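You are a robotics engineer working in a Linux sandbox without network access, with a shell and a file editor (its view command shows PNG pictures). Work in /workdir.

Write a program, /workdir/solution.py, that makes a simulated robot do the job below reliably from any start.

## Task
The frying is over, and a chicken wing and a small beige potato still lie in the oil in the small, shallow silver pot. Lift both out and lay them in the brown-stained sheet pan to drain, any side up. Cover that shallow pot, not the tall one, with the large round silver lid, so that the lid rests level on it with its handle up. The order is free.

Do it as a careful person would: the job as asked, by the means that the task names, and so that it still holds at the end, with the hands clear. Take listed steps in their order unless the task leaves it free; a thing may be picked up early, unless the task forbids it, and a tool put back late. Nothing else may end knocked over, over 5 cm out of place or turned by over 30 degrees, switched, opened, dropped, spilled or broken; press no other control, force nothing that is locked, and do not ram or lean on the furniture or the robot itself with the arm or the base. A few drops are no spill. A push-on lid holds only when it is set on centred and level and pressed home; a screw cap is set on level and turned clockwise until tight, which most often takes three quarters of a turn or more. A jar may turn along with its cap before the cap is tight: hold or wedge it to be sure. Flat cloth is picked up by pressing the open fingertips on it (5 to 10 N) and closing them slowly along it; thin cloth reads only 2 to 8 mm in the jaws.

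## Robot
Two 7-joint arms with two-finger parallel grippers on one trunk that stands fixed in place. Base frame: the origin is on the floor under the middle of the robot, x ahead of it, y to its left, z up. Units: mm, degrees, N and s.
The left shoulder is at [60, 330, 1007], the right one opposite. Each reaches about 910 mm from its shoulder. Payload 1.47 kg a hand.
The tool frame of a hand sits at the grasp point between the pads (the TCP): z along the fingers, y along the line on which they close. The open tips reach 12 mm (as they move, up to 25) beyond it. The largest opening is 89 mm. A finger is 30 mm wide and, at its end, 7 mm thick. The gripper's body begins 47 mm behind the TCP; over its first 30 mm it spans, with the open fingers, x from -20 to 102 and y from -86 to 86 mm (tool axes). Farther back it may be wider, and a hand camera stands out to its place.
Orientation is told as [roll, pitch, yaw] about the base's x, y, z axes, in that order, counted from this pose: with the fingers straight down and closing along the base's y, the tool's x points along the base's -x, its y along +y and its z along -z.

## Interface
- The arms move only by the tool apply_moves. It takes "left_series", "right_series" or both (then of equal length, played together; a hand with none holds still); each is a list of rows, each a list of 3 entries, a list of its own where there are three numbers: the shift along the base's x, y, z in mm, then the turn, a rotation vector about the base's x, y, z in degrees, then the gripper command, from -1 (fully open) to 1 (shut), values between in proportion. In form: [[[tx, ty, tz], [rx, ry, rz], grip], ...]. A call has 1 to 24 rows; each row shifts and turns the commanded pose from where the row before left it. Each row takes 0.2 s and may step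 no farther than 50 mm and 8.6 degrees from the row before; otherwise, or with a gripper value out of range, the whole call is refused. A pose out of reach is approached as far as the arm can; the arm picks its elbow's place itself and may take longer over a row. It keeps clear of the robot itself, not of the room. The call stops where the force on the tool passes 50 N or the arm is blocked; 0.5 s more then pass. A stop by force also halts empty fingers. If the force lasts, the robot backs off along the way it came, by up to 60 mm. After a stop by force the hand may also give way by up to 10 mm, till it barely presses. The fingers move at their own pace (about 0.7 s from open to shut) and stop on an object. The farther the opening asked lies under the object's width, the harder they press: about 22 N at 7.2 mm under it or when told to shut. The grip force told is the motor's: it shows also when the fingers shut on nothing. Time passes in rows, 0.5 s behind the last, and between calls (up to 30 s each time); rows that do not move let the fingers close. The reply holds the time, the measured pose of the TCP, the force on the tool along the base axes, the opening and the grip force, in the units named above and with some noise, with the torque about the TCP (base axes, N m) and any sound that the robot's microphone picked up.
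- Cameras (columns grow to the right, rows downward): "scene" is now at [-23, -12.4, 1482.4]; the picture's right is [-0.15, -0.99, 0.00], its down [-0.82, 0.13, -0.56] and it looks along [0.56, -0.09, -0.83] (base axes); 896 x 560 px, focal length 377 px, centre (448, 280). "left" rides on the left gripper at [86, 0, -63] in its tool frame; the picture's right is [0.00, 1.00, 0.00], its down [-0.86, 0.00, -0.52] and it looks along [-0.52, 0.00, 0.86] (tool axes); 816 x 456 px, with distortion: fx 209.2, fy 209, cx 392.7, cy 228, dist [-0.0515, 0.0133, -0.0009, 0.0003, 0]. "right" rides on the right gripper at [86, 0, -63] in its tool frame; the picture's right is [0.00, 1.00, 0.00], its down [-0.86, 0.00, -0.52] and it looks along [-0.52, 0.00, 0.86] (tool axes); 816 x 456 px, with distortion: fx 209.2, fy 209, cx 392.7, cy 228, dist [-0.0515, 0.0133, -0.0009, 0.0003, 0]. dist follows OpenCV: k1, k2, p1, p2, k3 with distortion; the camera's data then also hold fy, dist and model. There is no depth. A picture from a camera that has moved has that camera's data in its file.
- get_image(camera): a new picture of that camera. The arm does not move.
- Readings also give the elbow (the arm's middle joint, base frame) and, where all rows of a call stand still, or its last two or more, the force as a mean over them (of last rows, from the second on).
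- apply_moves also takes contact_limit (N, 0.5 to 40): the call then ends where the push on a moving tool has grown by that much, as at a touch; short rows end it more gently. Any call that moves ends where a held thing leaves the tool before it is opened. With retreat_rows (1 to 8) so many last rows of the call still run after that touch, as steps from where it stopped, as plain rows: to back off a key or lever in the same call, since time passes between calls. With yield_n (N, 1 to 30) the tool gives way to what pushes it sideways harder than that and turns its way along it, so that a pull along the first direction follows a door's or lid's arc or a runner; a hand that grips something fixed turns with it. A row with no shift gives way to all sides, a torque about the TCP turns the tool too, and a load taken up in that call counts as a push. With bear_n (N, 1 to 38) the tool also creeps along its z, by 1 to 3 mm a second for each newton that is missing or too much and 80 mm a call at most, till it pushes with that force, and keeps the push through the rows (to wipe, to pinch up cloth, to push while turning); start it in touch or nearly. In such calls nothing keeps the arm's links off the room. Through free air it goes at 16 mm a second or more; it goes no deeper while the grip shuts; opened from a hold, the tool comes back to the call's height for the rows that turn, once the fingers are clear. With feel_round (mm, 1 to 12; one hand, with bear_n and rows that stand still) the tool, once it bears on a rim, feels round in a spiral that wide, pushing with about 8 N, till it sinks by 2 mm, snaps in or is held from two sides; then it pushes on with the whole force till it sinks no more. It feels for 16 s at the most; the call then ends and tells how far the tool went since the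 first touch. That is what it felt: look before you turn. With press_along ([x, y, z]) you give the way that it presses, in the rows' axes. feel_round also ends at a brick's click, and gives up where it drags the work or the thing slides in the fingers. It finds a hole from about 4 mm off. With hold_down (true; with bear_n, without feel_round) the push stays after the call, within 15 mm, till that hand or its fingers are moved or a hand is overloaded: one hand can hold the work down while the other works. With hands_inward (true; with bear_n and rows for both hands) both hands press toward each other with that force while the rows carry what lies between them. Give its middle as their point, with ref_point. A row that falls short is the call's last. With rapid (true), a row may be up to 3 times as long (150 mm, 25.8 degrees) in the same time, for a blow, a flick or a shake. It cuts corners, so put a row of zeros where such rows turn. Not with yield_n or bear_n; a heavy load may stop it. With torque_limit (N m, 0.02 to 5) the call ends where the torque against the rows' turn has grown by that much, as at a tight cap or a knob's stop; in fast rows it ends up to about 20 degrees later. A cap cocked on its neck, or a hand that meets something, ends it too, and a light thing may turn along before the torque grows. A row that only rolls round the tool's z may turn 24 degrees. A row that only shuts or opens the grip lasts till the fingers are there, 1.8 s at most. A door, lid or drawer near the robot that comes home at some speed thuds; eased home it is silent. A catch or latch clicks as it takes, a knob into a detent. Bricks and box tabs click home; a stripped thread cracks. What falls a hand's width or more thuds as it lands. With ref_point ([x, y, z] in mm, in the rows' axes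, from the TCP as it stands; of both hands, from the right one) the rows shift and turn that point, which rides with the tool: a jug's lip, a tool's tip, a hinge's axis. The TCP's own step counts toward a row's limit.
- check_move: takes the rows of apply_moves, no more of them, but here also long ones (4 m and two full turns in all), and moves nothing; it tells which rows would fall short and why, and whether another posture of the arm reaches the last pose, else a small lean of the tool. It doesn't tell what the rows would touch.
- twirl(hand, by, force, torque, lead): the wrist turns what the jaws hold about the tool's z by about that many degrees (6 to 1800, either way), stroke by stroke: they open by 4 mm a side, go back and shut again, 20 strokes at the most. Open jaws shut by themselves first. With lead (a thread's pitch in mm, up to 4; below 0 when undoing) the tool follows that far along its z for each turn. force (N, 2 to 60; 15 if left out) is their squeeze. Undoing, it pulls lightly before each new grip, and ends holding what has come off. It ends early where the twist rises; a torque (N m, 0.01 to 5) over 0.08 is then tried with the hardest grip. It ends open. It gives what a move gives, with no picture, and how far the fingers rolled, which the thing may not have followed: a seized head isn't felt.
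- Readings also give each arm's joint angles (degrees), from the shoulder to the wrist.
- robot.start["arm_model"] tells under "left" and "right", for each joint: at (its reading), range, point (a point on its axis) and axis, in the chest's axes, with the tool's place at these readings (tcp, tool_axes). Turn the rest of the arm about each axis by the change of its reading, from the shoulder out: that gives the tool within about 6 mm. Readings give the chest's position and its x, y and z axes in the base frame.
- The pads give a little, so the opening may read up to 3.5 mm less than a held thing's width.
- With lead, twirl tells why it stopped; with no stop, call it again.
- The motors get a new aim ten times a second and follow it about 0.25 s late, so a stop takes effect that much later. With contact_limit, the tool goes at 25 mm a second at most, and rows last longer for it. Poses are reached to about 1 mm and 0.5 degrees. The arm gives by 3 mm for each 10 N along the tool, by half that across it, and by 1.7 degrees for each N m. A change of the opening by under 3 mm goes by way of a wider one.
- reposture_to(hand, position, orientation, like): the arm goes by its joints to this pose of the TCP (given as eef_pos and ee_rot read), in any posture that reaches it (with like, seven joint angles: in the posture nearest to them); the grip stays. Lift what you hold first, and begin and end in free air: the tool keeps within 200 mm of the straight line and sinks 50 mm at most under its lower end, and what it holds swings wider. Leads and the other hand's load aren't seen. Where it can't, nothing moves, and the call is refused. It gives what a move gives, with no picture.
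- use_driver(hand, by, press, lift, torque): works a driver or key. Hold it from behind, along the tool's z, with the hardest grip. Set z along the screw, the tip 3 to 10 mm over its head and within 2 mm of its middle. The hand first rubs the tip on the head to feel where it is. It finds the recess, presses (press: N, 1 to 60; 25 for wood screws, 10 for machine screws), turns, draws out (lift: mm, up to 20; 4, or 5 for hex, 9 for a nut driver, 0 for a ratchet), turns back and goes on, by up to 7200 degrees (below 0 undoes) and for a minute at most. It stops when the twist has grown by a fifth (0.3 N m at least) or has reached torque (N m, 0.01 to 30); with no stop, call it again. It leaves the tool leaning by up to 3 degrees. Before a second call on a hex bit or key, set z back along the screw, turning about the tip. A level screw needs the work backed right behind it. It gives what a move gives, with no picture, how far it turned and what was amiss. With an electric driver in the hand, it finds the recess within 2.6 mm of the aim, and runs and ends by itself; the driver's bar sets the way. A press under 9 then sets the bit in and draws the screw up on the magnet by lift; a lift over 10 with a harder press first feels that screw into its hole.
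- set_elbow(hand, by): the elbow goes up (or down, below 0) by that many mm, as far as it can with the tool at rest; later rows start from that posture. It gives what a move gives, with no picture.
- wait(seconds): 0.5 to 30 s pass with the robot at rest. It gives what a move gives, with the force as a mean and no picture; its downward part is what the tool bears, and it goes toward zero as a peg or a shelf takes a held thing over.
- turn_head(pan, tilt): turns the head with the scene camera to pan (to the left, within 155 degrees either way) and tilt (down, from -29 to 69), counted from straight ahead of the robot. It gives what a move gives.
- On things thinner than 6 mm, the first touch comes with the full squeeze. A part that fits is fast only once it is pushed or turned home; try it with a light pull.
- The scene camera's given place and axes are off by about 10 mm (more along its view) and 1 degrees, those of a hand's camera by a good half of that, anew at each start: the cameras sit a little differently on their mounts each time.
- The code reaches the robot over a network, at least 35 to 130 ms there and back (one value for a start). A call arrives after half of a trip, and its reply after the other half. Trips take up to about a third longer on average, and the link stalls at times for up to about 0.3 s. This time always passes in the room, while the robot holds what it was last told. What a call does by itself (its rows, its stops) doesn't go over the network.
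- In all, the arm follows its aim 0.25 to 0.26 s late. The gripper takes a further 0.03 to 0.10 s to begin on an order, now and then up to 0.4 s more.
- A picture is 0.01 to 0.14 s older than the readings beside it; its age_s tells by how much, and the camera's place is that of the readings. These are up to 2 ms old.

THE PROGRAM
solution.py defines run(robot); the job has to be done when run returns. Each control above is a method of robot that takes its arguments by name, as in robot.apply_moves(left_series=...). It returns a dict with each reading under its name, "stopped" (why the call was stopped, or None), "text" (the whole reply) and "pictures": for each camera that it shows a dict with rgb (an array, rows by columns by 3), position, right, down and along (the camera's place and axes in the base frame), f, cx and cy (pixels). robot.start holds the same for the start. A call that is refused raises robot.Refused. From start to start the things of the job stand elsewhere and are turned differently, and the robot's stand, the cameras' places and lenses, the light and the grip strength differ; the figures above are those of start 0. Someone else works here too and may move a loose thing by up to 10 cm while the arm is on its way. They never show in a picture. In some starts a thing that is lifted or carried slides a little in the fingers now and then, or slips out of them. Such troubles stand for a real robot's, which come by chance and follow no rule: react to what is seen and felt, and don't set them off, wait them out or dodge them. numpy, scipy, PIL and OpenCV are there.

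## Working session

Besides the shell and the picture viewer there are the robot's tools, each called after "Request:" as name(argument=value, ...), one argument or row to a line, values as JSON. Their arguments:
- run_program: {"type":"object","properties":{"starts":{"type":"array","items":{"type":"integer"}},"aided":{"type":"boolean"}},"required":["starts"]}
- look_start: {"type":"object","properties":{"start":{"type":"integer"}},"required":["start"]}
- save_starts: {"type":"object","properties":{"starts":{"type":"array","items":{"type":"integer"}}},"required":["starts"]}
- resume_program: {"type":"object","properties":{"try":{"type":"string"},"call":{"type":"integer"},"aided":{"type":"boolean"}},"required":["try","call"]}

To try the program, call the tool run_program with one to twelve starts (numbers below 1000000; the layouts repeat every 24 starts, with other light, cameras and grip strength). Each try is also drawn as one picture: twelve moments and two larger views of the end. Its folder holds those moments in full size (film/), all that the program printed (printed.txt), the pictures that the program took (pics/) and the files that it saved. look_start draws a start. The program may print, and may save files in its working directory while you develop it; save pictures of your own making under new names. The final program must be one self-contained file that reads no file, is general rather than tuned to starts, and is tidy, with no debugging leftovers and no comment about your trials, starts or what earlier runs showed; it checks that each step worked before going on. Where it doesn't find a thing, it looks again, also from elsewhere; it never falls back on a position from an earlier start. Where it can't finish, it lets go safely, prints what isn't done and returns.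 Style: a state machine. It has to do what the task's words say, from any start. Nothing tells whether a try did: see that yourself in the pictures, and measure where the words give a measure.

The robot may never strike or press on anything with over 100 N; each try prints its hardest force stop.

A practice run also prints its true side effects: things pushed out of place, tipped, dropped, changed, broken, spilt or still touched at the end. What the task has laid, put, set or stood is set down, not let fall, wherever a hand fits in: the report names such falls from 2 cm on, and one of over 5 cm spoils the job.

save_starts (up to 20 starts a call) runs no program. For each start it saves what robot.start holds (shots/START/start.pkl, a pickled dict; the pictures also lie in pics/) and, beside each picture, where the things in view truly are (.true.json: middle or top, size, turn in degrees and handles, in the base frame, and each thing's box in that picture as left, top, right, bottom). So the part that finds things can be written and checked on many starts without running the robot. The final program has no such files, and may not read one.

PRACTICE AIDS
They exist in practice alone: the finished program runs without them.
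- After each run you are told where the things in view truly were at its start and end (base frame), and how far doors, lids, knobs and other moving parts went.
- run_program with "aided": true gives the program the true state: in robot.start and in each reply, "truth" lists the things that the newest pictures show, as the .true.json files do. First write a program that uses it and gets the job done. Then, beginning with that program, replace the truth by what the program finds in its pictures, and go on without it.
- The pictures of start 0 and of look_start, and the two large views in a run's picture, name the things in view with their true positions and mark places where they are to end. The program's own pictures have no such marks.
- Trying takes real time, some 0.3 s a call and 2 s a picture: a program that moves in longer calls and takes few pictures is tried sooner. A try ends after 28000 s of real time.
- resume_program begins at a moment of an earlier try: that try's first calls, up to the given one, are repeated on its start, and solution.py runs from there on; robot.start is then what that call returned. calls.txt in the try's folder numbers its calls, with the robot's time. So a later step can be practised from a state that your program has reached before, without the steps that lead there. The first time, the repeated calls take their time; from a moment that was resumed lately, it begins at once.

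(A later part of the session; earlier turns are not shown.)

```bash
cd /workdir && cat src/f_job.py
```

```text
# ---------------------------------------------------------------------------- the workplace

FOOD = ("potato", "wing")

# Distances of the pot from the shoulder, and how far it may be drawn from its place for a while.
NEAREST_TO_DRAW, FARTHEST_TO_EMPTY, FARTHEST_TO_COVER = 695.0, 812.0, 856.0
LONGEST_DRAW = 120.0


@dataclass
class HeldLid:
    """The lid's foot point in the tool frame, the hand's lean, and where it was picked up."""
    foot: np.ndarray
    direction: float
    lean: float
    origin: np.ndarray


@dataclass
class Sighting:
    """A head picture of the open pot, where it shows the pot, and where the pot really stood."""
    view: View
    seen: np.ndarray
    pot: np.ndarray


class Workplace:
    """What is known about the things, and the looks and moves that the states have in common."""

    def __init__(self, robot):
        self.robot = robot
        self.hand = self.white = None
        self.pot = self.pan = self.lid = None
        self.in_pot, self.in_pan = {}, {}
        self.lost = set()
        self.held = self.last_held_at = None
        self.sighting = self.doubted = None

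    @property
    def rim_height(self):
        return self.pot[2] + POT_HEIGHT

    @property
    def missing(self):
        return [name for name in FOOD if name not in self.in_pan and name not in self.lost]

    @property
    def lid_is_near_pot(self):
        return flat_distance(self.lid, self.pot) < 250

    # ------------------------------------------------------------------ searching

    def head_view(self):
        return View(self.robot.get_image(camera="scene")["pictures"]["scene"])

    def head_views(self):
        """Head pictures: as it stands, then turned to either side, then straight ahead."""
        yield self.head_view()
        for pan in (-35.0, 35.0, 0.0):
            self.robot.turn_head(pan=pan, tilt=50.0)
            yield self.head_view()

    def high_views(self):
        """Pictures from the empty hand, high above the work, starting at the pot and going round."""
        if self.held:
            return
        for aside in (0.0, 45.0, -45.0):
            self.hand.stand_high(self.hand.bearing_to(self.pot) + aside)
            yield self.hand.look()
        self.stand_over_pot()

    def stand_over_pot(self):
        self.hand.stand_high(self.hand.bearing_to(self.pot))

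    def search(self, name, finder):
        """Search the whole work surface with the head, and failing that with the hand."""
        middle = at_height([500.0, 0.0], self.pot[2])
        for view in chain(self.head_views(), self.high_views()):
            found = finder(view, middle, 850)
            if found is not None:
                return found
        raise Trouble(f"the {name} is not in sight")

    def search_pot(self):
        heights = self.pot[2] + NEAR_HEIGHTS
        found = self.search("pot", lambda view, *area: find_pot(view, *area, heights))
        self.pot = at_height(found, self.pot[2])

    def search_pan(self):
        self.pan = self.search("pan", lambda view, *area: find_pan(view, white_point([view.picture]), *area))

    # ------------------------------------------------------------------ looking closely

    def note_pot(self, view):
        """Update the pot's place from a close view; returns how far off it was, or None."""
        found = measure_rim(view, self.pot, 140, POT_LIP, POT_HEIGHT)
        if found is None or abs(found[2] - self.pot[2]) > 12:
            return None
        moved, self.pot = flat_distance(found, self.pot), at_height(found, self.pot[2])
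        return moved

    def note_pan(self, view):
        """Update the pan's place from a view; returns how far off it was, or None."""
        found = find_pan(view, self.white, self.pan.centre, 150)
        if found is None:
            return None
        travel, self.pan = found.centre - self.pan.centre, found
        self.in_pan = {name: piece.shifted(travel) for name, piece in self.in_pan.items()}
        return np.linalg.norm(travel)

    def look_into_pot(self, aside):
        """A picture down into the pot, wherever it stands now."""
        self.hand.rise_to(self.rim_height + 35)
        for _ in range(4):
            view = self.hand.look_at(self.pot + POT_HEIGHT * UP, 142 + abs(aside), 34 + 0.25 * abs(aside), aside)
            moved = self.note_pot(view)
            if moved is None:
                self.stand_over_pot()
                self.search_pot()
            elif moved < 25:
                return view
        raise Trouble("the pot cannot be measured")

    def look_from_above(self, target, distance, aside=0.0):
        """A picture of a place on the work surface, at a slant if it is far away."""
        hand = self.hand
        hand.rise_to(self.rim_height + 50)
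        lean = np.interp(hand.distance_to(target), [400, 700, 950], [18, 31, 42])
        return hand.look_at(target, distance, lean, aside, aside)

    def food_in_pot(self, view):
        pieces = find_food(view, self.white, self.pot + POT_FLOOR * UP, POT_RADIUS,
                           lambda points: flat_distance(points, self.pot) < POT_INNER + 4)
        return {name: piece for name, piece in pieces.items() if name not in self.lost}

    def food_in_pan(self, view):
        return find_food(view, self.white, self.pan.centre + PAN_FLOOR * UP, 280,
                         lambda points: self.pan.margin(points) > 8)

    def food_near(self, name, place, half, distance):
        """Look for a piece on the work surface round a place."""
        place = at_height(place, self.pot[2])
        pieces = find_food(self.look_from_above(place, distance), self.white, place, half,
                           lambda points: flat_distance(points, self.pot) > POT_RADIUS)
        return pieces.get(name)

    def still_there(self, piece):
        """Whether a last look from just above shows the piece, and its pot, where they were.

        The fingers may hide a piece; one that was doubted and then found unmoved is not doubted again.
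        """
        view = self.hand.look()
        found_unmoved = self.doubted is not None and flat_distance(self.doubted, piece.core) < 9
        pot_moved = piece.name in self.in_pot and (self.note_pot(view) or 0) > 6
        seen = find_food(view, self.white, piece.core - FOOD_RADIUS * UP, 90,
                         lambda points: flat_distance(points, piece.core) < 90).get(piece.name)
        seen_in_place = seen is not None and flat_distance(seen.core, piece.core) < 9
        there = not pot_moved and (seen_in_place or found_unmoved)
        self.doubted = None if there else piece.core
        return there

    def head_on_pot(self, pot):
        self.robot.turn_head(pan=0.5 * bearing(pot), tilt=52.0)
        return self.head_view()

    def track_pot(self, radius, height):
        """Update the pot's place from how one of its edges has moved since the head sighted it."""
        old = self.sighting
        travel = rim_travel(old.view, self.head_on_pot(old.pot), old.seen + height * UP, radius)
        if travel is not None:
            self.pot = old.pot + travel

    def locate_lid(self):
        """Measure the lid from above; returns the direction of its handle."""
        hand = self.hand
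        for _ in range(4):
            if self.lid is None:
                self.lid = self.search("lid", find_lid)
            hand.rise_to(self.rim_height + 90)
            lean = np.interp(hand.distance_to(self.lid), [350, 800], [8, 33])
            view = hand.look_at(self.lid, 290, lean, ahead=0.1)
            before, self.lid = self.lid, measure_lid(view, self.lid)
            if self.lid is not None and flat_distance(before, self.lid) < 45:
                return lid_bar_bearing(view, self.lid)
        raise Trouble("the lid cannot be measured")

    # ------------------------------------------------------------------ choosing

    def grasp_in_pot(self, room, retreat=None):
        """The grasp in the pot with the most room, or None if that is too little."""
        pieces = self.in_pot.values()
        grasps = [plan_grasp(self.hand, piece, [p.outline for p in pieces if p is not piece], self.pot, retreat)
                  for piece in pieces]
        grasps = [grasp for grasp in grasps if grasp and grasp.clearance >= room]
        return max(grasps, key=lambda grasp: grasp.clearance, default=None)

    def grasp_outside(self, piece):
        """The grasp of a piece outside the pot, or None."""
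        obstacles = [self.pan.wall()] + [other.outline for other in self.in_pan.values() if other is not piece]
        grasp = plan_grasp(self.hand, piece, obstacles, self.pot)
        return grasp if grasp and grasp.clearance > 6 else None

    def push_in_pot(self, slants):
        """A push that makes room round a piece, at the first of these slants that fits, or None."""
        for piece in sorted(self.in_pot.values(), key=lambda piece: flat_distance(piece.core, self.pot)):
            travel = plan_shift(self.hand, piece, self.pot)
            if travel is None or np.linalg.norm(travel) < 6:
                continue
            for slant in slants:
                slanting = np.cos(np.radians(slant)) * rotation(slant * UP) @ travel
                push = plan_push(self.hand, piece, slanting, self.pot)
                if push:
                    return push
        return None

    def lid_route(self, held):
        """Poses of the hand with the lid: low and short of the pot, over the pot, and on it."""
        hand = self.hand
        radial = hand.bearing_to(self.pot)
        short = self.pot - 360 * heading(radial) + 45 * UP
        aside = np.copysign(65, wrap(held.direction - hand.bearing_to(held.origin)))
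        sideways, outward = tool_frame(radial + aside, held.lean), tool_frame(radial, held.lean)
        on_pot = self.pot + POT_HEIGHT * UP - outward @ held.foot
        on_pot -= np.clip(hand.overreach(on_pot, outward), 0, 20) * heading(radial)
        return (short - sideways @ held.foot, sideways), (on_pot + 30 * UP, outward), (on_pot, outward)

    def grip_on_lid(self, bar):
        """A grip that leans along the bar by as much as reaching the pot takes, and gets there."""
        hand = self.hand
        radial = hand.bearing_to(self.lid)
        handles = [(at_height(place, self.rim_height + LID_BAR), hand.bearing_to(place))
                   for place in (self.pot, self.lid)]
        options = []
        for spare in (10, -10):
            lean = max(hand.least_lean(place + spare * heading(outward), outward) for place, outward in handles)
            for direction in (bar, bar + 180):
                position, frame = plan_lid_grip(self.lid, direction, lean)
                held = HeldLid((self.lid - position) @ frame, direction, lean, self.lid)
                rank = (hand.excess_lean(position, frame) > 3, spare < 0, abs(wrap(direction - radial)))
                options.append((rank, position, frame, held))
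        for _, position, frame, held in sorted(options, key=lambda option: option[0]):
            route = self.lid_route(held)[1 if self.lid_is_near_pot else 0:]
            if hand.can_reach(hand.above(position, frame, position[2] + 90), (position, frame),
                              (position + 30 * UP, frame), *route):
                return position, frame, held
        raise Trouble("no grip on the lid's handle reaches the pot")

    # ------------------------------------------------------------------ handling

    def close_on(self, grasp):
        """Go straight down over a piece, feel for the floor and grip; returns False if the piece has moved."""
        hand, piece = self.hand, grasp.piece
        hand.open_to(grasp.opening)
        hand.move(*hand.above(grasp.position, grasp.frame, self.rim_height + 35))
        if not self.still_there(piece):
            return False
        upward = upward_along_pads(grasp.frame)
        for height in (30, 6):
            if hand.feel_toward(grasp.position + height * upward, 4, step=10, frame=grasp.frame):
                raise Trouble(f"the hand met something on the way to the {piece.name}")
        hand.open_to(grasp.width + 6)
        if hand.feel_toward(grasp.position - 5 * upward, 3, step=2):
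            hand.move(hand.position + 2 * UP)
        hand.open_to(0)
        if hand.opening < 12:
            raise Trouble(f"the fingers missed the {piece.name}")
        return True

    def carry(self, position, frame=None, step=30.0):
        """Move with something in the fingers, and make sure that it still is."""
        try:
            self.hand.move(position, frame, step)
        finally:
            self.last_held_at = self.hand.position
        if not self.hand.holding:
            raise Trouble("the load has slipped out of the fingers")

    def release(self):
        """Open gently and draw the fingers up."""
        hand = self.hand
        hand.open_to(hand.opening + 12)
        hand.open_to(hand.opening + 14)
        self.held, self.last_held_at = None, hand.position
        hand.move(hand.position + 45 * upward_along_pads(hand.frame), step=12)

    def put_back_lid(self):
        """Set the held lid down where it was picked up."""
        hand, held = self.hand, self.held
        frame = tool_frame(held.direction, held.lean)
        position = held.origin - frame @ held.foot
        self.carry(at_height(position, max(hand.position[2], position[2] + 30)), frame, step=22)
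        hand.feel_toward(position - 15 * UP, 4.5, step=4)
        self.lid = held.origin
        self.release()

    def slide_pot(self, goal, spread):
        """Straddle the near rim, clear of the handles, and slide the pot toward a place.

        The stroke runs within `spread` degrees of the arm's line; returns False where none would help.
        """
        hand = self.hand
        view = self.look_from_above(self.pot + POT_HEIGHT * UP, 220)
        if self.note_pot(view) is None:
            raise Trouble("the pot is not where it was")
        lines = hand.bearing_to(self.pot) + np.arange(-spread, spread + 1.0)
        lines = lines[np.abs(wrap(2 * (lines - pot_handle_bearing(view, self.pot)))) > 2 * 35]
        line, travel = max(zip(lines, heading(lines) @ (goal - self.pot)), key=lambda stroke: abs(stroke[1]))
        if abs(travel) < 8:
            return False
        opening, slack = 28.0, 9.0 * np.sign(travel)
        start = self.pot + (POT_HEIGHT - 10) * UP - (POT_RADIUS - 3) * heading(line)
        end = start + (travel + slack) * heading(line)
        lean = hand.least_lean(max(start, end, key=hand.distance_to) + 15 * UP, line)
        frame = tool_frame(line, lean, line + 90)
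        to_tcp = frame[:, 2] * (10 / -frame[2, 2] - finger_tip(opening))
        start, end = start + to_tcp, end + to_tcp
        hand.open_to(opening)
        hand.move(start - 50 * frame[:, 2], frame)
        if hand.feel_toward(start, 4, step=5):
            raise Trouble("the fingers met the pot's rim")
        if hand.feel_toward(end, 20, step=4):
            raise Trouble("the pot does not slide")
< truncated lines 323-352 >
...llen = set()
        self.lid_moved = self.covered = False
        self.visits = Counter()

    @property
    def pot_home(self):
        return self.pot if self.drawn_from is None else self.drawn_from

    def run(self):
        state, troubles = "survey", Counter()
        while state != "finish":
            self.visits[state] += 1
            if self.visits[state] > self.MOST_VISITS[state]:
                print(f"{state}: given up after too many attempts")
                break
            try:
                state = getattr(self, state)()
            except (Trouble, self.robot.Refused) as trouble:
                print(f"{state}: {trouble}")
                troubles[str(trouble)] += 1
                state = "recover" if troubles[str(trouble)] < self.MOST_REPEATS_OF_A_TROUBLE else "finish"
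        self.finish()

    # ------------------------------------------------------------------ getting ready

    def survey(self):
        """Swing both arms out of the head's view, find the pot and choose the nearer arm."""
        for hand in self.hands:
            hand.unwind()
        for view in self.head_views():
            self.pot = find_pot(view, np.array([600.0, 0.0, 0.0]), 900, WORK_HEIGHTS)
            if self.pot is not None:
                self.hand = min(self.hands, key=lambda hand: hand.distance_to(self.pot))
                return "calibrate"
        raise Trouble("the pot is not in sight")

    def calibrate(self):
        """See the pot's rim from four sides, to fix both its place and the hand camera's."""
        self.stand_over_pot()
        pictures, centres = [], []
        for sight in ((230, 33, 0, 60), (230, 46, -45, 0), (230, 46, 45, 0), (190, 32, 0, 0)):
            view = self.hand.look_at(self.pot + POT_HEIGHT * UP, *sight)
            found = find_pot_rim(view, self.pot)
            if found is None:
                raise Trouble("the pot is not where the head saw it")
            self.pot = found
            pictures.append(view.picture)
            centres.append(found + POT_HEIGHT * UP)
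        mount, rim, share = calibrate_mount(pictures, centres, POT_LIP)
        if share < 0.6 or np.linalg.norm(mount[:3]) > 30 or np.linalg.norm(mount[3:]) > 3:
            print("calibrate: the views of the pot disagree")
            return "calibrate"
        self.hand.mount, self.white, self.pot = mount, white_point(pictures), rim - POT_HEIGHT * UP
        return "inspect_pot"

    # ------------------------------------------------------------------ the food

    def inspect_pot(self):
        """See what lies in the pot and choose the safest way to get at it."""
        if self.pan is None:
            self.search_pan()
        for aside in (0.0, 40.0, -40.0):
            self.in_pot = self.food_in_pot(self.look_into_pot(aside))
            if self.in_pot or not self.missing:
                break
        for name in self.in_pot:
            self.in_pan.pop(name, None)
        if not self.in_pot:
            return "seek_piece" if self.missing else "return_pot"
        distance = self.hand.distance_to(self.pot)
        if distance > FARTHEST_TO_EMPTY:
            self.draw_to = FARTHEST_TO_EMPTY - 35
            return "draw_pot"
        self.grasp = self.grasp_in_pot(ROOM)
        if self.grasp:
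            return "pick_piece"
        slants = (0, 25, -25, 50, -50)
        self.push = self.push_in_pot(slants[::-1] if self.visits["shift_piece"] % 3 == 2 else slants)
        if self.push:
            return "shift_piece"
        for retreat in (0, 4, 8, 12):
            self.grasp = self.grasp_in_pot(TIGHT_ROOM, retreat)
            if self.grasp and flat_distance(self.grasp.piece.core, self.pot) < 45:
                return "pick_piece"
            if self.grasp:
                return "fetch_piece"
        nearest = max(NEAREST_TO_DRAW, self.hand.distance_to(self.pot_home) - LONGEST_DRAW)
        if distance > nearest + 20:
            self.draw_to = max(distance - 50, nearest)
            return "draw_pot"
        print("inspect_pot: the hand cannot get at the food")
        self.lost.update(self.in_pot)
        return "return_pot"

    def draw_pot(self):
        """Draw the pot nearer, because the hand cannot work in it where it stands."""
        self.drawn_from = self.pot_home
        self.slide_pot(self.hand.at_distance(self.pot_home, self.draw_to), spread=40)
        return "inspect_pot"

    def shift_piece(self):
        """Push a piece away from the wall to make room for the hand; stop if the pot comes along."""
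        hand, push = self.hand, self.push
        hand.move(*hand.above(push.position, push.frame, self.rim_height + 35))
        if not self.still_there(push.piece):
            return "inspect_pot"
        hand.open_to(PUSH_OPENING)
        if hand.feel_toward(push.position + 12 * UP, 4, step=10, frame=push.frame):
            raise Trouble("the hand met something above the piece")
        hand.feel_toward(push.position - 5 * UP, 1.5, step=2)
        way = push.travel / np.linalg.norm(push.travel)
        for place in np.linspace(hand.position, hand.position + push.travel + 3 * way, 4)[1:]:
            if hand.feel_toward(place, 9, step=4) or hand.force @ way < -2:
                break
        hand.rise_to(self.rim_height + 35, step=25)
        return "inspect_pot"

    def fetch_piece(self):
        """Take a piece at the wall by its edge, and bring it low over the floor toward the pot's middle."""
        hand = self.hand
        if self.close_on(self.grasp):
            travel = (self.pot - self.grasp.piece.core) * [0.6, 0.6, 0]
            hand.feel_toward(hand.position + travel + 2 * UP, 3, step=4)
            hand.open_to(hand.opening + 14)
            hand.rise_to(self.rim_height + 35, step=15)
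        return "inspect_pot"

    def pick_piece(self):
        """Grip a piece and lift it higher than the pot."""
        hand, piece = self.hand, self.grasp.piece
        if not self.close_on(self.grasp):
            return "inspect_pot" if piece.name in self.in_pot else "check_pan"
        self.held = piece.seen_from(hand.position, hand.frame)
        self.in_pot.pop(piece.name, None)
        self.in_pan.pop(piece.name, None)
        self.carry(hand.position + 25 * UP, step=8)
        self.carry(*hand.above(hand.position, hand.frame, self.rim_height + 75), step=20)
        return "lay_piece"

    def lay_piece(self):
        """Carry the held piece over the pan, look again, and lower it until it touches."""
        hand, held = self.hand, self.held
        for _ in range(4):
            pose = plan_lay(hand, held, self.pan, [piece.core for piece in self.in_pan.values()], self.pot)
            if pose is None:
                raise Trouble("no free place in the pan is within reach")
            position, frame = pose
            self.carry(*hand.above(position, frame, self.rim_height + 75))
            moved = self.note_pan(hand.look())
            if moved is None:
                self.search_pan()
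            elif moved < 20:
                break
        self.carry(*hand.above(position, frame, position[2] + 65), step=20)
        touched = (hand.feel_toward(position + 12 * UP, 3, step=10, frame=frame)
                   or hand.feel_toward(position - 20 * UP, 2, step=2))
        if not hand.holding:
            raise Trouble(f"the {held.name} has slipped out of the fingers")
        if not touched:
            raise Trouble("the pan is not under the hand")
        self.release()
        self.fallen.discard(held.name)
        return "check_pan"

    def check_pan(self):
        """See which pieces lie in the pan; one that fell into it is picked up again and laid down."""
        expected = [name for name in FOOD if name not in self.in_pot and name not in self.lost]
        self.in_pan = {}
        for aside in (0.0, 20.0, -20.0):
            view = self.look_from_above(self.pan.centre, 350, aside)
            if self.note_pan(view) is None:
                self.search_pan()
                continue
            self.in_pan.update(self.food_in_pan(view))
            if all(name in self.in_pan for name in expected):
                break
        for name in sorted(self.fallen.intersection(self.in_pan)):
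            self.grasp = self.grasp_outside(self.in_pan[name])
            if self.grasp:
                return "pick_piece"
        if not self.covered:
            return "inspect_pot"
        return "seek_piece" if self.missing else "finish"

    def seek_piece(self):
        """Look for a piece that is neither in the pot nor in the pan, where it may have fallen."""
        name = self.missing[0]
        places = [self.last_held_at, (self.pot + self.pan.centre) / 2, self.pot, self.pan.centre]
        for place in (place for place in places if place is not None):
            glimpse = self.food_near(name, place, 330, 350)
            piece = glimpse and self.food_near(name, glimpse.core, 110, 260)
            if not piece:
                continue
            if self.pan.margin(piece.core) > 12:
                self.in_pan[name] = piece
                return "check_pan"
            self.grasp = self.grasp_outside(piece)
            if self.grasp:
                return "pick_piece"
        print(f"seek_piece: the {name} is out of sight or reach")
        self.lost.add(name)
        return "check_pan"

    def return_pot(self):
        """Slide a pot that was drawn nearer back to its place, as far as the lid can follow."""
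        hand = self.hand
        goal = hand.at_distance(self.pot_home, min(hand.distance_to(self.pot_home), FARTHEST_TO_COVER))
        if flat_distance(goal, self.pot) > 15 and self.slide_pot(goal, spread=52):
            return "inspect_pot"
        self.drawn_from = None
        return "sight_pot"

    # ------------------------------------------------------------------ the lid

    def sight_pot(self):
        """See the pot with hand and head at once: the held lid will hide it from the hand."""
        self.stand_over_pot()
        view = self.head_on_pot(self.pot)
        seen = find_pot(self.hand.look(), self.pot, 150, [self.pot[2]])
        if seen is None or flat_distance(seen, self.pot) > 12:
            return "inspect_pot"
        seen = find_pot(view, self.pot, 100, self.pot[2] + NEAR_HEIGHTS)
        if seen is None:
            raise Trouble("the head does not see the pot")
        self.sighting = Sighting(view, seen, self.pot)
        return "pick_lid"

    def pick_lid(self):
        """Feel for the lid's plate with the bar between the fingers, grip the bar and lift."""
        hand = self.hand
        position, frame, held = self.grip_on_lid(self.locate_lid())
        hand.open_to(45)
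        hand.move(*hand.above(position, frame, position[2] + 90))
        seen = measure_lid(hand.look(), self.lid)
        if seen is not None and flat_distance(seen, self.lid) > 10:
            self.lid = seen
            return "pick_lid"
        if (hand.feel_toward(position + 5 * UP, 4, step=10, frame=frame)
                or not hand.feel_toward(position - 12 * UP, 2.5, step=2)):
            raise Trouble("the lid's plate is not where it was seen")
        hand.move(hand.position + 4.5 * UP)
        hand.open_to(0)
        if not 3 < hand.opening < 15:
            raise Trouble("the fingers missed the lid's handle")
        self.held = held
        self.covered, self.lid_moved = False, True
        self.carry(hand.position + 30 * UP, step=6)
        return "cover_pot"

    def cover_pot(self):
        """Carry the lid low to short of the pot, look again, then raise it and set it on."""
        hand = self.hand
        if not self.lid_is_near_pot:
            self.carry(*self.lid_route(self.held)[0], step=22)
            self.track_pot(POT_LIP, POT_HEIGHT)
        _, over_pot, (position, frame) = self.lid_route(self.held)
        if hand.overreach(position, frame) > 3:
            self.put_back_lid()
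            return "inspect_pot"
        self.carry(at_height(hand.position, over_pot[0][2]), step=20)
        self.carry(*over_pot, step=22)
        touched = (hand.feel_toward(position + 8 * UP, 5, step=5)
                   or hand.feel_toward(position - 15 * UP, 4.5, step=2))
        if not touched or not hand.holding:
            raise Trouble("the lid did not come to rest on the pot")
        self.lid = self.pot + POT_HEIGHT * UP
        self.release()
        return "check_lid"

    def check_lid(self):
        """See that the lid lies level at the height of the pot's rim, with the pot right under it."""
        rim = self.pot + POT_HEIGHT * UP
        self.lid = measure_lid(self.look_from_above(rim, 300), rim)
        if self.lid is None or abs(self.lid[2] - self.rim_height) > 12:
            print("check_lid: the lid is not on the pot")
            return "pick_lid"
        self.stand_over_pot()
        self.hand.unwind()
        self.track_pot(POT_BASE, 2.0)
        self.stand_over_pot()
        if flat_distance(self.pot, self.lid) > 14:
            print("check_lid: the lid lies off the pot's middle")
            return "pick_lid"
        self.covered = True
        return "check_pan"

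    # ------------------------------------------------------------------ trouble and the end

    def recover(self):
        """Back off after a failed step and go on from what the hand and the cameras now tell."""
        hand = self.hand
        if self.white is None:
            return "survey"
        hand.rest()
        if self.held and hand.holding:
            if isinstance(self.held, Piece):
                hand.rise_to(self.rim_height + 75, step=20)
                return "lay_piece"
            hand.move(hand.position + 25 * UP, step=8)
            self.put_back_lid()
            return "sight_pot"
        dropped, self.held = self.held, None
        if hand.shut:
            hand.open_to(max(hand.opening + 15, 45))
        hand.rise_to(self.rim_height + 60, step=20)
        if isinstance(dropped, Piece):
            self.fallen.add(dropped.name)
        if self.lid_moved and not self.covered:
            return "check_lid"
        return "check_pan" if dropped or self.covered else "inspect_pot"

    def finish(self):
        """Set down whatever is still held, take the hand away and tell what is left undone."""
        hand = self.hand
        try:
            if self.held and hand.holding:
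                hand.feel_toward(at_height(hand.position, self.pot[2]), 4, step=4)
                self.release()
            if hand:
                hand.stand_high(hand.bearing_to(hand.position if self.pot is None else self.pot))
        except (Trouble, self.robot.Refused) as trouble:
            print(f"finish: the hand could not be taken clear: {trouble}")
        undone = [f"the {name} is not in the pan" for name in FOOD if name not in self.in_pan]
        if not self.covered:
            undone.append("the pot is not covered")
        print("not done: " + "; ".join(undone) if undone else "done")


def run(robot):
    Job(robot).run()
```

```bash
cd /workdir && sed -n 320,356p src/f_job.py; cat src/d_hand.py; cat creep.py; cat debug.py
```

```text
            raise Trouble("the fingers met the pot's rim")
        if hand.feel_toward(end, 20, step=4):
            raise Trouble("the pot does not slide")
        self.pot = self.pot + travel * heading(line)
        hand.move(hand.position - slack * heading(line), step=5)
        hand.move(hand.position - 55 * frame[:, 2], step=12)
        return True


# ---------------------------------------------------------------------------- the state machine

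class Job(Workplace):
    """Each state is a method that returns the name of the next state.

    survey > calibrate > inspect_pot > pick_piece > lay_piece > check_pan > inspect_pot > ...
    ... > return_pot > sight_pot > pick_lid > cover_pot > check_lid > check_pan > finish

    draw_pot, shift_piece and fetch_piece make room for the hand, seek_piece looks for a fallen
    piece, and any step that fails leads to recover.
    """

    MOST_VISITS = {"survey": 3, "calibrate": 6, "inspect_pot": 60, "draw_pot": 8, "shift_piece": 18,
                   "fetch_piece": 12, "pick_piece": 16, "lay_piece": 16, "check_pan": 24, "seek_piece": 8,
                   "return_pot": 10, "sight_pot": 10, "pick_lid": 10, "cover_pot": 10, "check_lid": 10,
                   "recover": 20}
    MOST_REPEATS_OF_A_TROUBLE = 5

    def __init__(self, robot):
        super().__init__(robot)
        self.hands = [Hand(robot, side) for side in ("left", "right")]
        self.grasp = self.push = None
        self.drawn_from = self.draw_to = None
        self.fallen = set()
        self.lid_moved = self.covered = False
        self.visits = Counter()

    @property
# ---------------------------------------------------------------------------- the hand

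FULL_OPENING = 88.7
WRIST_REACH = 638.0
CAMERA_PLACE = np.array([86.0, 0.0, -63.0])
CAMERA_ALONG, CAMERA_UPWARD = np.array([-0.517, 0.0, 0.856]), np.array([0.856, 0.0, 0.517])
STRAIGHT_DOWN = np.diag([1.0, -1.0, -1.0])
ZERO_ANGLES = np.diag([-1.0, 1.0, -1.0])


class Trouble(Exception):
    """A step did not go as planned."""


def tool_frame(direction, lean, yaw=None):
    """Tool axes with the fingers leaning toward `direction` and the camera facing `yaw`."""
    yaw = direction if yaw is None else yaw
    return rotation(-lean * heading(direction + 90.0)) @ rotation(yaw * UP) @ STRAIGHT_DOWN


def upward_along_pads(frame):
    """The way up that keeps between the fingers whatever lies between them."""
    return UP - frame[2, 1] * frame[:, 1]


def finger_tip(opening):
    """How far the tips reach beyond the TCP; they advance as the fingers close."""
    return np.sqrt(55.0 ** 2 - (opening / 2 - 9.0) ** 2) - 30.0


def box_points(*spans):
    """Points on the faces of a box."""
    ticks = [np.linspace(low, high, 2 + int((high - low) / 8)) for low, high in spans]
    points = np.stack(np.meshgrid(*ticks), -1).reshape(-1, 3)
    return points[np.isclose(points[..., None], spans).any((1, 2))]


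def hand_points(opening):
    """Points on the surface of the gripper and its camera, in the tool frame."""
    tip, half = finger_tip(opening), opening / 2
    knuckle = [np.interp(opening, [0, 56, 89], path) for path in ([53, 78, 88], [-38, -52, -67])]
    links = np.vstack([np.linspace([half + 14, tip - 42], knuckle, 8),
                       np.linspace(knuckle, [50, knuckle[1] - 28], 6)])
    finger = np.vstack([box_points((-15, 15), (half, half + 7), (tip - 40, tip)),
                        box_points((-8, 8), (half + 7, half + 14), (tip - 40, tip - 12)),
                        [(x, y, z) for x in (-8, 8) for y, z in links]])
    section = heading(np.arange(0.0, 360.0, 12.0))
    section = np.sign(section) * np.abs(section) ** 0.55
    body = [section * [np.interp(back, [47, 77, 150], [22, 28, 39]), 52, 0] - back * UP
            for back in range(47, 190, 8)]
    camera = box_points((-14, 14), (-14, 14), (-28, 0)) @ [CAMERA_UPWARD, [0, 1, 0], CAMERA_ALONG]
    return np.vstack([finger, finger * [1, -1, 1], *body, camera + CAMERA_PLACE,
                      box_points((-64, -32), (-20, 20), (-124, -80))])


class Hand:
    """One arm. Its paths circle the shoulder and never turn the wrist through its limit."""

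    def __init__(self, robot, side):
        self.robot, self.side = robot, side
        self.reading = robot.start
        model = robot.start["arm_model"][side]
        self.shoulder = np.array(robot.start["chest position"]) + model["point"][0]
        self.base_sense = np.sign(model["axis"][0][2])
        self.grip = -1.0
        self.mount = np.zeros(6)

    @property
    def position(self):
        return np.array(self.reading[f"{self.side}_eef_pos"], float)

    @property
    def frame(self):
        angles = self.reading[f"{self.side}_ee_rot"]
        return Rotation.from_euler("xyz", angles, degrees=True).as_matrix() @ ZERO_ANGLES

    @property
    def opening(self):
        return self.reading[f"{self.side}_gripper_width"]

    @property
    def force(self):
        return np.array(self.reading[f"{self.side}_contact_force"], float)

    @property
    def shut(self):
        return self.grip == 1

    @property
    def holding(self):
        return self.shut and self.opening > 2.5

    @property
    def flipped(self):
        angles = self.reading[f"{self.side}_joint angles"]
        return abs(angles[4]) > 110 or angles[5] < -5

    # ------------------------------------------------------------------ reach

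    def bearing_to(self, point):
        return bearing(point - self.shoulder)

    def distance_to(self, point):
        return flat_distance(point, self.shoulder)

    def at_distance(self, point, distance):
        """The point moved along its line from the shoulder."""
        return at_height(self.shoulder + distance * heading(self.bearing_to(point)), point[2])

    def overreach(self, position, frame):
        """By how much poses lie beyond the arm's reach; negative where they are within it."""
        fingers = frame[..., 2]
        flange = position - 247.0 * fingers - self.shoulder
        along = np.sum(flange * fingers, -1)
        aside = np.sqrt(np.maximum(np.sum(flange ** 2, -1) - along ** 2, 0.0))
        return np.hypot(along, aside - 76.0) - WRIST_REACH

    def excess_lean(self, position, frame):
        """Degrees by which the fingers point outward too far; beyond that the wrist may flip over."""
        offset = (position - self.shoulder)[..., :2]
        radius = np.linalg.norm(offset, axis=-1)
        outward = np.degrees(np.arcsin(np.sum(frame[..., :2, 2] * offset, -1) / radius))
        allowed = np.interp(radius, [330, 560, 720, 840, 900], [8, 17, 27, 44, 60])
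        return outward - allowed - 0.12 * (position[..., 2] - self.shoulder[2] + 217)

    def suits(self, position, frame):
        return (self.overreach(position, frame) < 0) & (self.excess_lean(position, frame) < 0)

    def least_lean(self, position, direction):
        """Smallest lean of the fingers toward a direction that brings the TCP to a place."""
        leans = (lean for lean in range(60) if self.overreach(position, tool_frame(direction, lean)) < 0)
        return next(leans, 60)

    def above(self, position, frame, z):
        """The pose raised to a height, leaning outward by as much more as the reach there takes."""
        position = at_height(position, z)
        frames = rotation(-np.arange(0.0, 25.0)[:, None] * heading(self.bearing_to(position) + 90.0)) @ frame
        return position, frames[np.argmin(np.maximum(self.overreach(position, frames), 0))]

    # ------------------------------------------------------------------ paths

    def to_polar(self, position, frame):
        """A pose as distance, bearing and height from the shoulder, swing of the fingers and twist."""
        angle = self.bearing_to(position)
        local = rotation(-angle * UP) @ frame
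        swing = np.cross(-UP, local[:, 2])
        swing *= np.degrees(np.arccos(np.clip(-local[2, 2], -1, 1))) / max(np.linalg.norm(swing), 1e-9)
        twist = bearing(rotation(-swing) @ local[:, 0])
        return np.array([self.distance_to(position), angle, position[2], *swing[:2], twist])

    def from_polar(self, polar):
        radius, angle, z, swing_x, swing_y, twist = polar
        frame = rotation(angle * UP) @ rotation([swing_x, swing_y, 0]) @ rotation(twist * UP) @ STRAIGHT_DOWN
        return at_height(self.shoulder + radius * heading(angle), z), frame

    def rows(self, start, end, step):
        """Rows from one pose (position, frame) to another."""
        count = 1
        while True:
            poses = [self.from_polar(p) for p in np.linspace(self.to_polar(*start), self.to_polar(*end), count + 1)]
            rows = [(b[0] - a[0], turn_between(a[1], b[1])) for a, b in zip(poses, poses[1:])]
            excess = max(max(np.linalg.norm(shift) / step, np.linalg.norm(turn) / 8.0) for shift, turn in rows)
            if excess <= 1:
                return [[shift.tolist(), turn.tolist(), self.grip] for shift, turn in rows]
            count = int(np.ceil(count * excess))

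    def still_row(self):
        return [[0.0, 0.0, 0.0], [0.0, 0.0, 0.0], self.grip]

    def can_reach(self, *poses):
        """Whether the arm can pass through these poses in turn."""
        poses = [(self.position, self.frame), *poses]
        rows = [row for start, end in zip(poses, poses[1:]) for row in self.rows(start, end, 45.0)]
        groups = np.array_split(np.arange(len(rows)), min(len(rows), 24))
        long_rows = []
        for group in groups:
            turn = np.eye(3)
            for index in group:
                turn = rotation(rows[index][1]) @ turn
            shift = np.sum([rows[index][0] for index in group], 0)
            long_rows.append([shift.tolist(), turn_between(np.eye(3), turn).tolist(), self.grip])
        reply = self.robot.check_move(**{f"{self.side}_series": long_rows})
        return f"{self.side} hand would fall short" not in reply

    # ------------------------------------------------------------------ moving

    def play(self, rows, **options):
        """Play rows; returns why they were stopped, or None."""
        for first in range(0, len(rows), 24):
            self.reading = self.robot.apply_moves(**{f"{self.side}_series": rows[first:first + 24]}, **options)
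            if self.reading["stopped"]:
                return self.reading["stopped"]
        return None

    def move(self, position, frame=None, step=45.0):
        """Move through free air."""
        frame = self.frame if frame is None else frame
        rows = self.rows((self.position, self.frame), (position, frame), step)
        stopped = self.play(rows + [self.still_row()])
        if stopped:
            raise Trouble(f"the move was stopped: {stopped}")
        if np.linalg.norm(self.position - position) > 15:
            raise Trouble("the move fell short")

    def feel_toward(self, position, force, step, frame=None):
        """Move until something is touched; returns whether it was."""
        frame = self.frame if frame is None else frame
        rows = self.rows((self.position, self.frame), (position, frame), step)
        return bool(self.play(rows, contact_limit=force))

    def rest(self):
        """Stand still for a moment, for fresh readings."""
        self.play([self.still_row()] * 3)

    def rise_to(self, z, step=45.0):
        if self.position[2] < z - 2:
            self.move(*self.above(self.position, self.frame, z), step=step)

    def open_to(self, opening):
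        grip = float(np.clip(1 - 2 * opening / FULL_OPENING, -1, 1))
        if grip != self.grip:
            self.grip = grip
            self.play([self.still_row()])

    def stand_high(self, direction):
        """Hold the hand above everything on the work surface, its camera looking this way."""
        top = self.park_pose()[0][2]
        self.open_to(FULL_OPENING)
        self.rise_to(top - 200)
        if self.flipped:
            self.unwind()
        for angle in (self.bearing_to(self.position), direction):
            self.move(at_height(self.shoulder + 450 * heading(angle), top), tool_frame(angle, 35))

    def park_pose(self):
        angle = 75.0 if self.side == "left" else -75.0
        return self.shoulder + 330 * heading(angle) + 230 * UP, tool_frame(angle, 0)

    def unwind(self):
        """Swing out to the side, high over everything, into an elbow-up posture."""
        position, frame = self.park_pose()
        self.rise_to(position[2])
        angles = Rotation.from_matrix(frame @ ZERO_ANGLES).as_euler("xyz", degrees=True)
        like = [self.base_sense * self.bearing_to(position), -19.0, 0.0, 90.0, 0.0, 109.0, 0.0]
        self.reading = self.robot.reposture_to(hand=self.side, position=position.tolist(),
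                                               orientation=angles.tolist(), like=like)

    # ------------------------------------------------------------------ looking

    def look(self):
        return View(self.robot.get_image(camera=self.side)["pictures"][self.side], self.mount)

    def look_at(self, target, distance, lean, aside=0.0, twist=0.0, ahead=0.2):
        """Picture of a point from a distance; `ahead` moves it up the picture, off the fingers."""
        radial = self.bearing_to(target)
        outward = heading(radial)
        sight = tool_frame(radial + aside, lean, radial + twist) @ (CAMERA_ALONG + ahead * CAMERA_UPWARD)
        camera = target - distance * sight
        camera += outward * max(0.0, 400.0 - (camera - self.shoulder) @ outward)
        for change in sorted(range(-15, 11), key=abs):
            frame = tool_frame(radial + aside, lean + change, radial + twist)
            position = camera - frame @ CAMERA_PLACE
            if self.suits(position, frame):
                break
        else:
            frame = tool_frame(radial + aside, lean, radial + twist)
            position = camera - frame @ CAMERA_PLACE
            for _ in range(3):
                position -= outward * max(0.0, self.overreach(position, frame))
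        self.open_to(FULL_OPENING)
        self.move(position, frame)
        return self.look()



def inject(job,spy):
    out=open('stress.txt','w'); lp=job.lay_piece; last=[None]; t0=[0]
    def note():
        h=job.hand; p=(spy.T['potato'][0]-h.position)@h.frame; v=np.array([p[0],p[2],h.opening])
        if last[0] is None or np.abs(v-last[0]).max()>1.8: _print(f'|{spy.t-t0[0]:.0f}s {p[0]:.0f},{p[2]:.0f} w{h.opening:.0f}',end='',file=out,flush=True); last[0]=v
    def lay():
        h=job.hand; t0[0]=spy.t; _print(f'F{h.reading[h.side+"_grip_force"]:.0f}',end=' ',file=out); note(); a=(h.position,h.frame)
        b=h.above(*plan_lay(h,job.held,job.pan,[],job.pot),job.rim_height+75)
        for goal in (b,a,b,a,b):
            rows=h.rows((h.position,h.frame),goal,30.0)
            for i in range(0,len(rows),6):
                s=h.play(rows[i:i+6]); note()
                if s: _print(' OUT',round(spy.t-t0[0]),file=out,flush=True); job.held=None; return 'finish'
        _print(' held',round(spy.t-t0[0]),file=out,flush=True); lp(); return 'finish'
    job.lay_piece=lay


# ---- development only
import pickle as _pk, time as _tm
class _Spy:
    def __init__(s,r): s.r=r; s.start=r.start; s.Refused=r.Refused; s.T={}; s.n=0; s.t=0; s.log=[]; s.job=None; s.state=''; s.see(r.start)
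    def see(s,d):
        for t in d.get('truth') or []:
            k=[k for k in('wing','potato','lid','fry pot','pan','') if k in t['name']][0].replace('fry ','')
            if not k or 'centre' not in t: continue
            p=np.array(t['centre'])
            if k in s.T and np.linalg.norm(p-s.T[k][0])>4 and not (s.job and s.job.held): print('   ~',k,s.T[k][0],'->',p,'yaw',t.get('yaw'),'tilt',t.get('tilt'),'call',s.n)
            s.T[k]=(p,t.get('yaw'))
    def __getattr__(s,n):
        f=getattr(s.r,n)
        def g(**k):
            d=f(**k); s.n+=1; s.t=d.get('t',s.t); s.see(d)
            if d.get('stopped') and 'as much as was asked' not in d['stopped']: print('   ! stop',s.n,d['stopped'][:150])
            snd=[l for l in d.get('text','').split('\n') if 'sound' in l.lower() or 'heard' in l.lower()]
            if snd: print('   ! ',snd[0][:100],s.n)
            if n=='get_image':
                import inspect
                j=s.job; fn=[x.function for x in inspect.stack()[1:7] if x.function not in('look','look_at','g')]
                p=dict(list(d['pictures'].values())[0]); p['rgb']=cv2.imencode('.png',p['rgb'])[1]
                s.log.append(dict(pic=p,cam=k['camera'],call=s.n,fn=fn,T=dict(s.T),mount=j.hand.mount if j.hand else None,white=j.white,pot=j.pot,pan=j.pan and (j.pan.centre,j.pan.yaw),held=type(j.held).__name__))
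            return d
        return g
_print=print; _buf=[]; _dbg=open('dbg.txt','w'); _seq=[]
def print(*a):
    t=' '.join(map(str,a))
    _print(*_buf,t.strip() if t.strip()[0]=='[' else t,file=_dbg,flush=True); _buf.clear()
    if not t.strip().startswith(('[','~','in the pan','the lid lies')): _print(_seq[-1] if _seq and t.strip()[0]=='!' else '',t.strip())
def run(robot):
    np.set_printoptions(precision=1,suppress=True,linewidth=200)
    spy=_Spy(robot); job=spy.job=Job(spy)
    for name in Job.MOST_VISITS:
        def wrap_(f,name=name):
            def g():
                _buf.append(name); _seq.append(name); r=f(); h=job.hand; o=''
                if name in('calibrate','inspect_pot','cover_pot','check_lid') and 'pot' in spy.T: o+=f' potErr {job.pot-spy.T["pot"][0]+[0,0,50]}'
                if name=='calibrate': o+=f' mount {h.mount}'
                if r=='pick_piece' and name!='pick_piece': G=job.grasp; o+=f' {G.piece.name} cl {G.clearance:.0f} w {G.width:.0f} polar {h.to_polar(G.position,G.frame).round()}'
                if name in('pick_piece','pick_lid'): o+=f' width {h.opening} q {np.round(h.reading[h.side+"_joint angles"])}'
                if h and (h.flipped or h.reading[h.side+'_joint angles'][5]<6): o+=f' WRIST {np.round(h.reading[h.side+"_joint angles"])}'
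                print(f'     [{spy.n} t={spy.t:.0f}]'+o); return r
            return g
        setattr(job,name,wrap_(getattr(job,name)))
    if 'truth' in robot.start and 'inject' in globals(): inject(job,spy)
    try: job.run()
    finally:
        _pk.dump(spy.log,open('log.pkl','wb'))
        _print(' '.join(dict(survey='',calibrate='C',inspect_pot='i',draw_pot='DRAW',shift_piece='sh',fetch_piece='FETCH',pick_piece='P',lay_piece='L',check_pan='c',seek_piece='SEEK',return_pot='r',sight_pot='s',pick_lid='PL',cover_pot='CV',check_lid='cl',recover='REC').get(s,s) for s in _seq))
```

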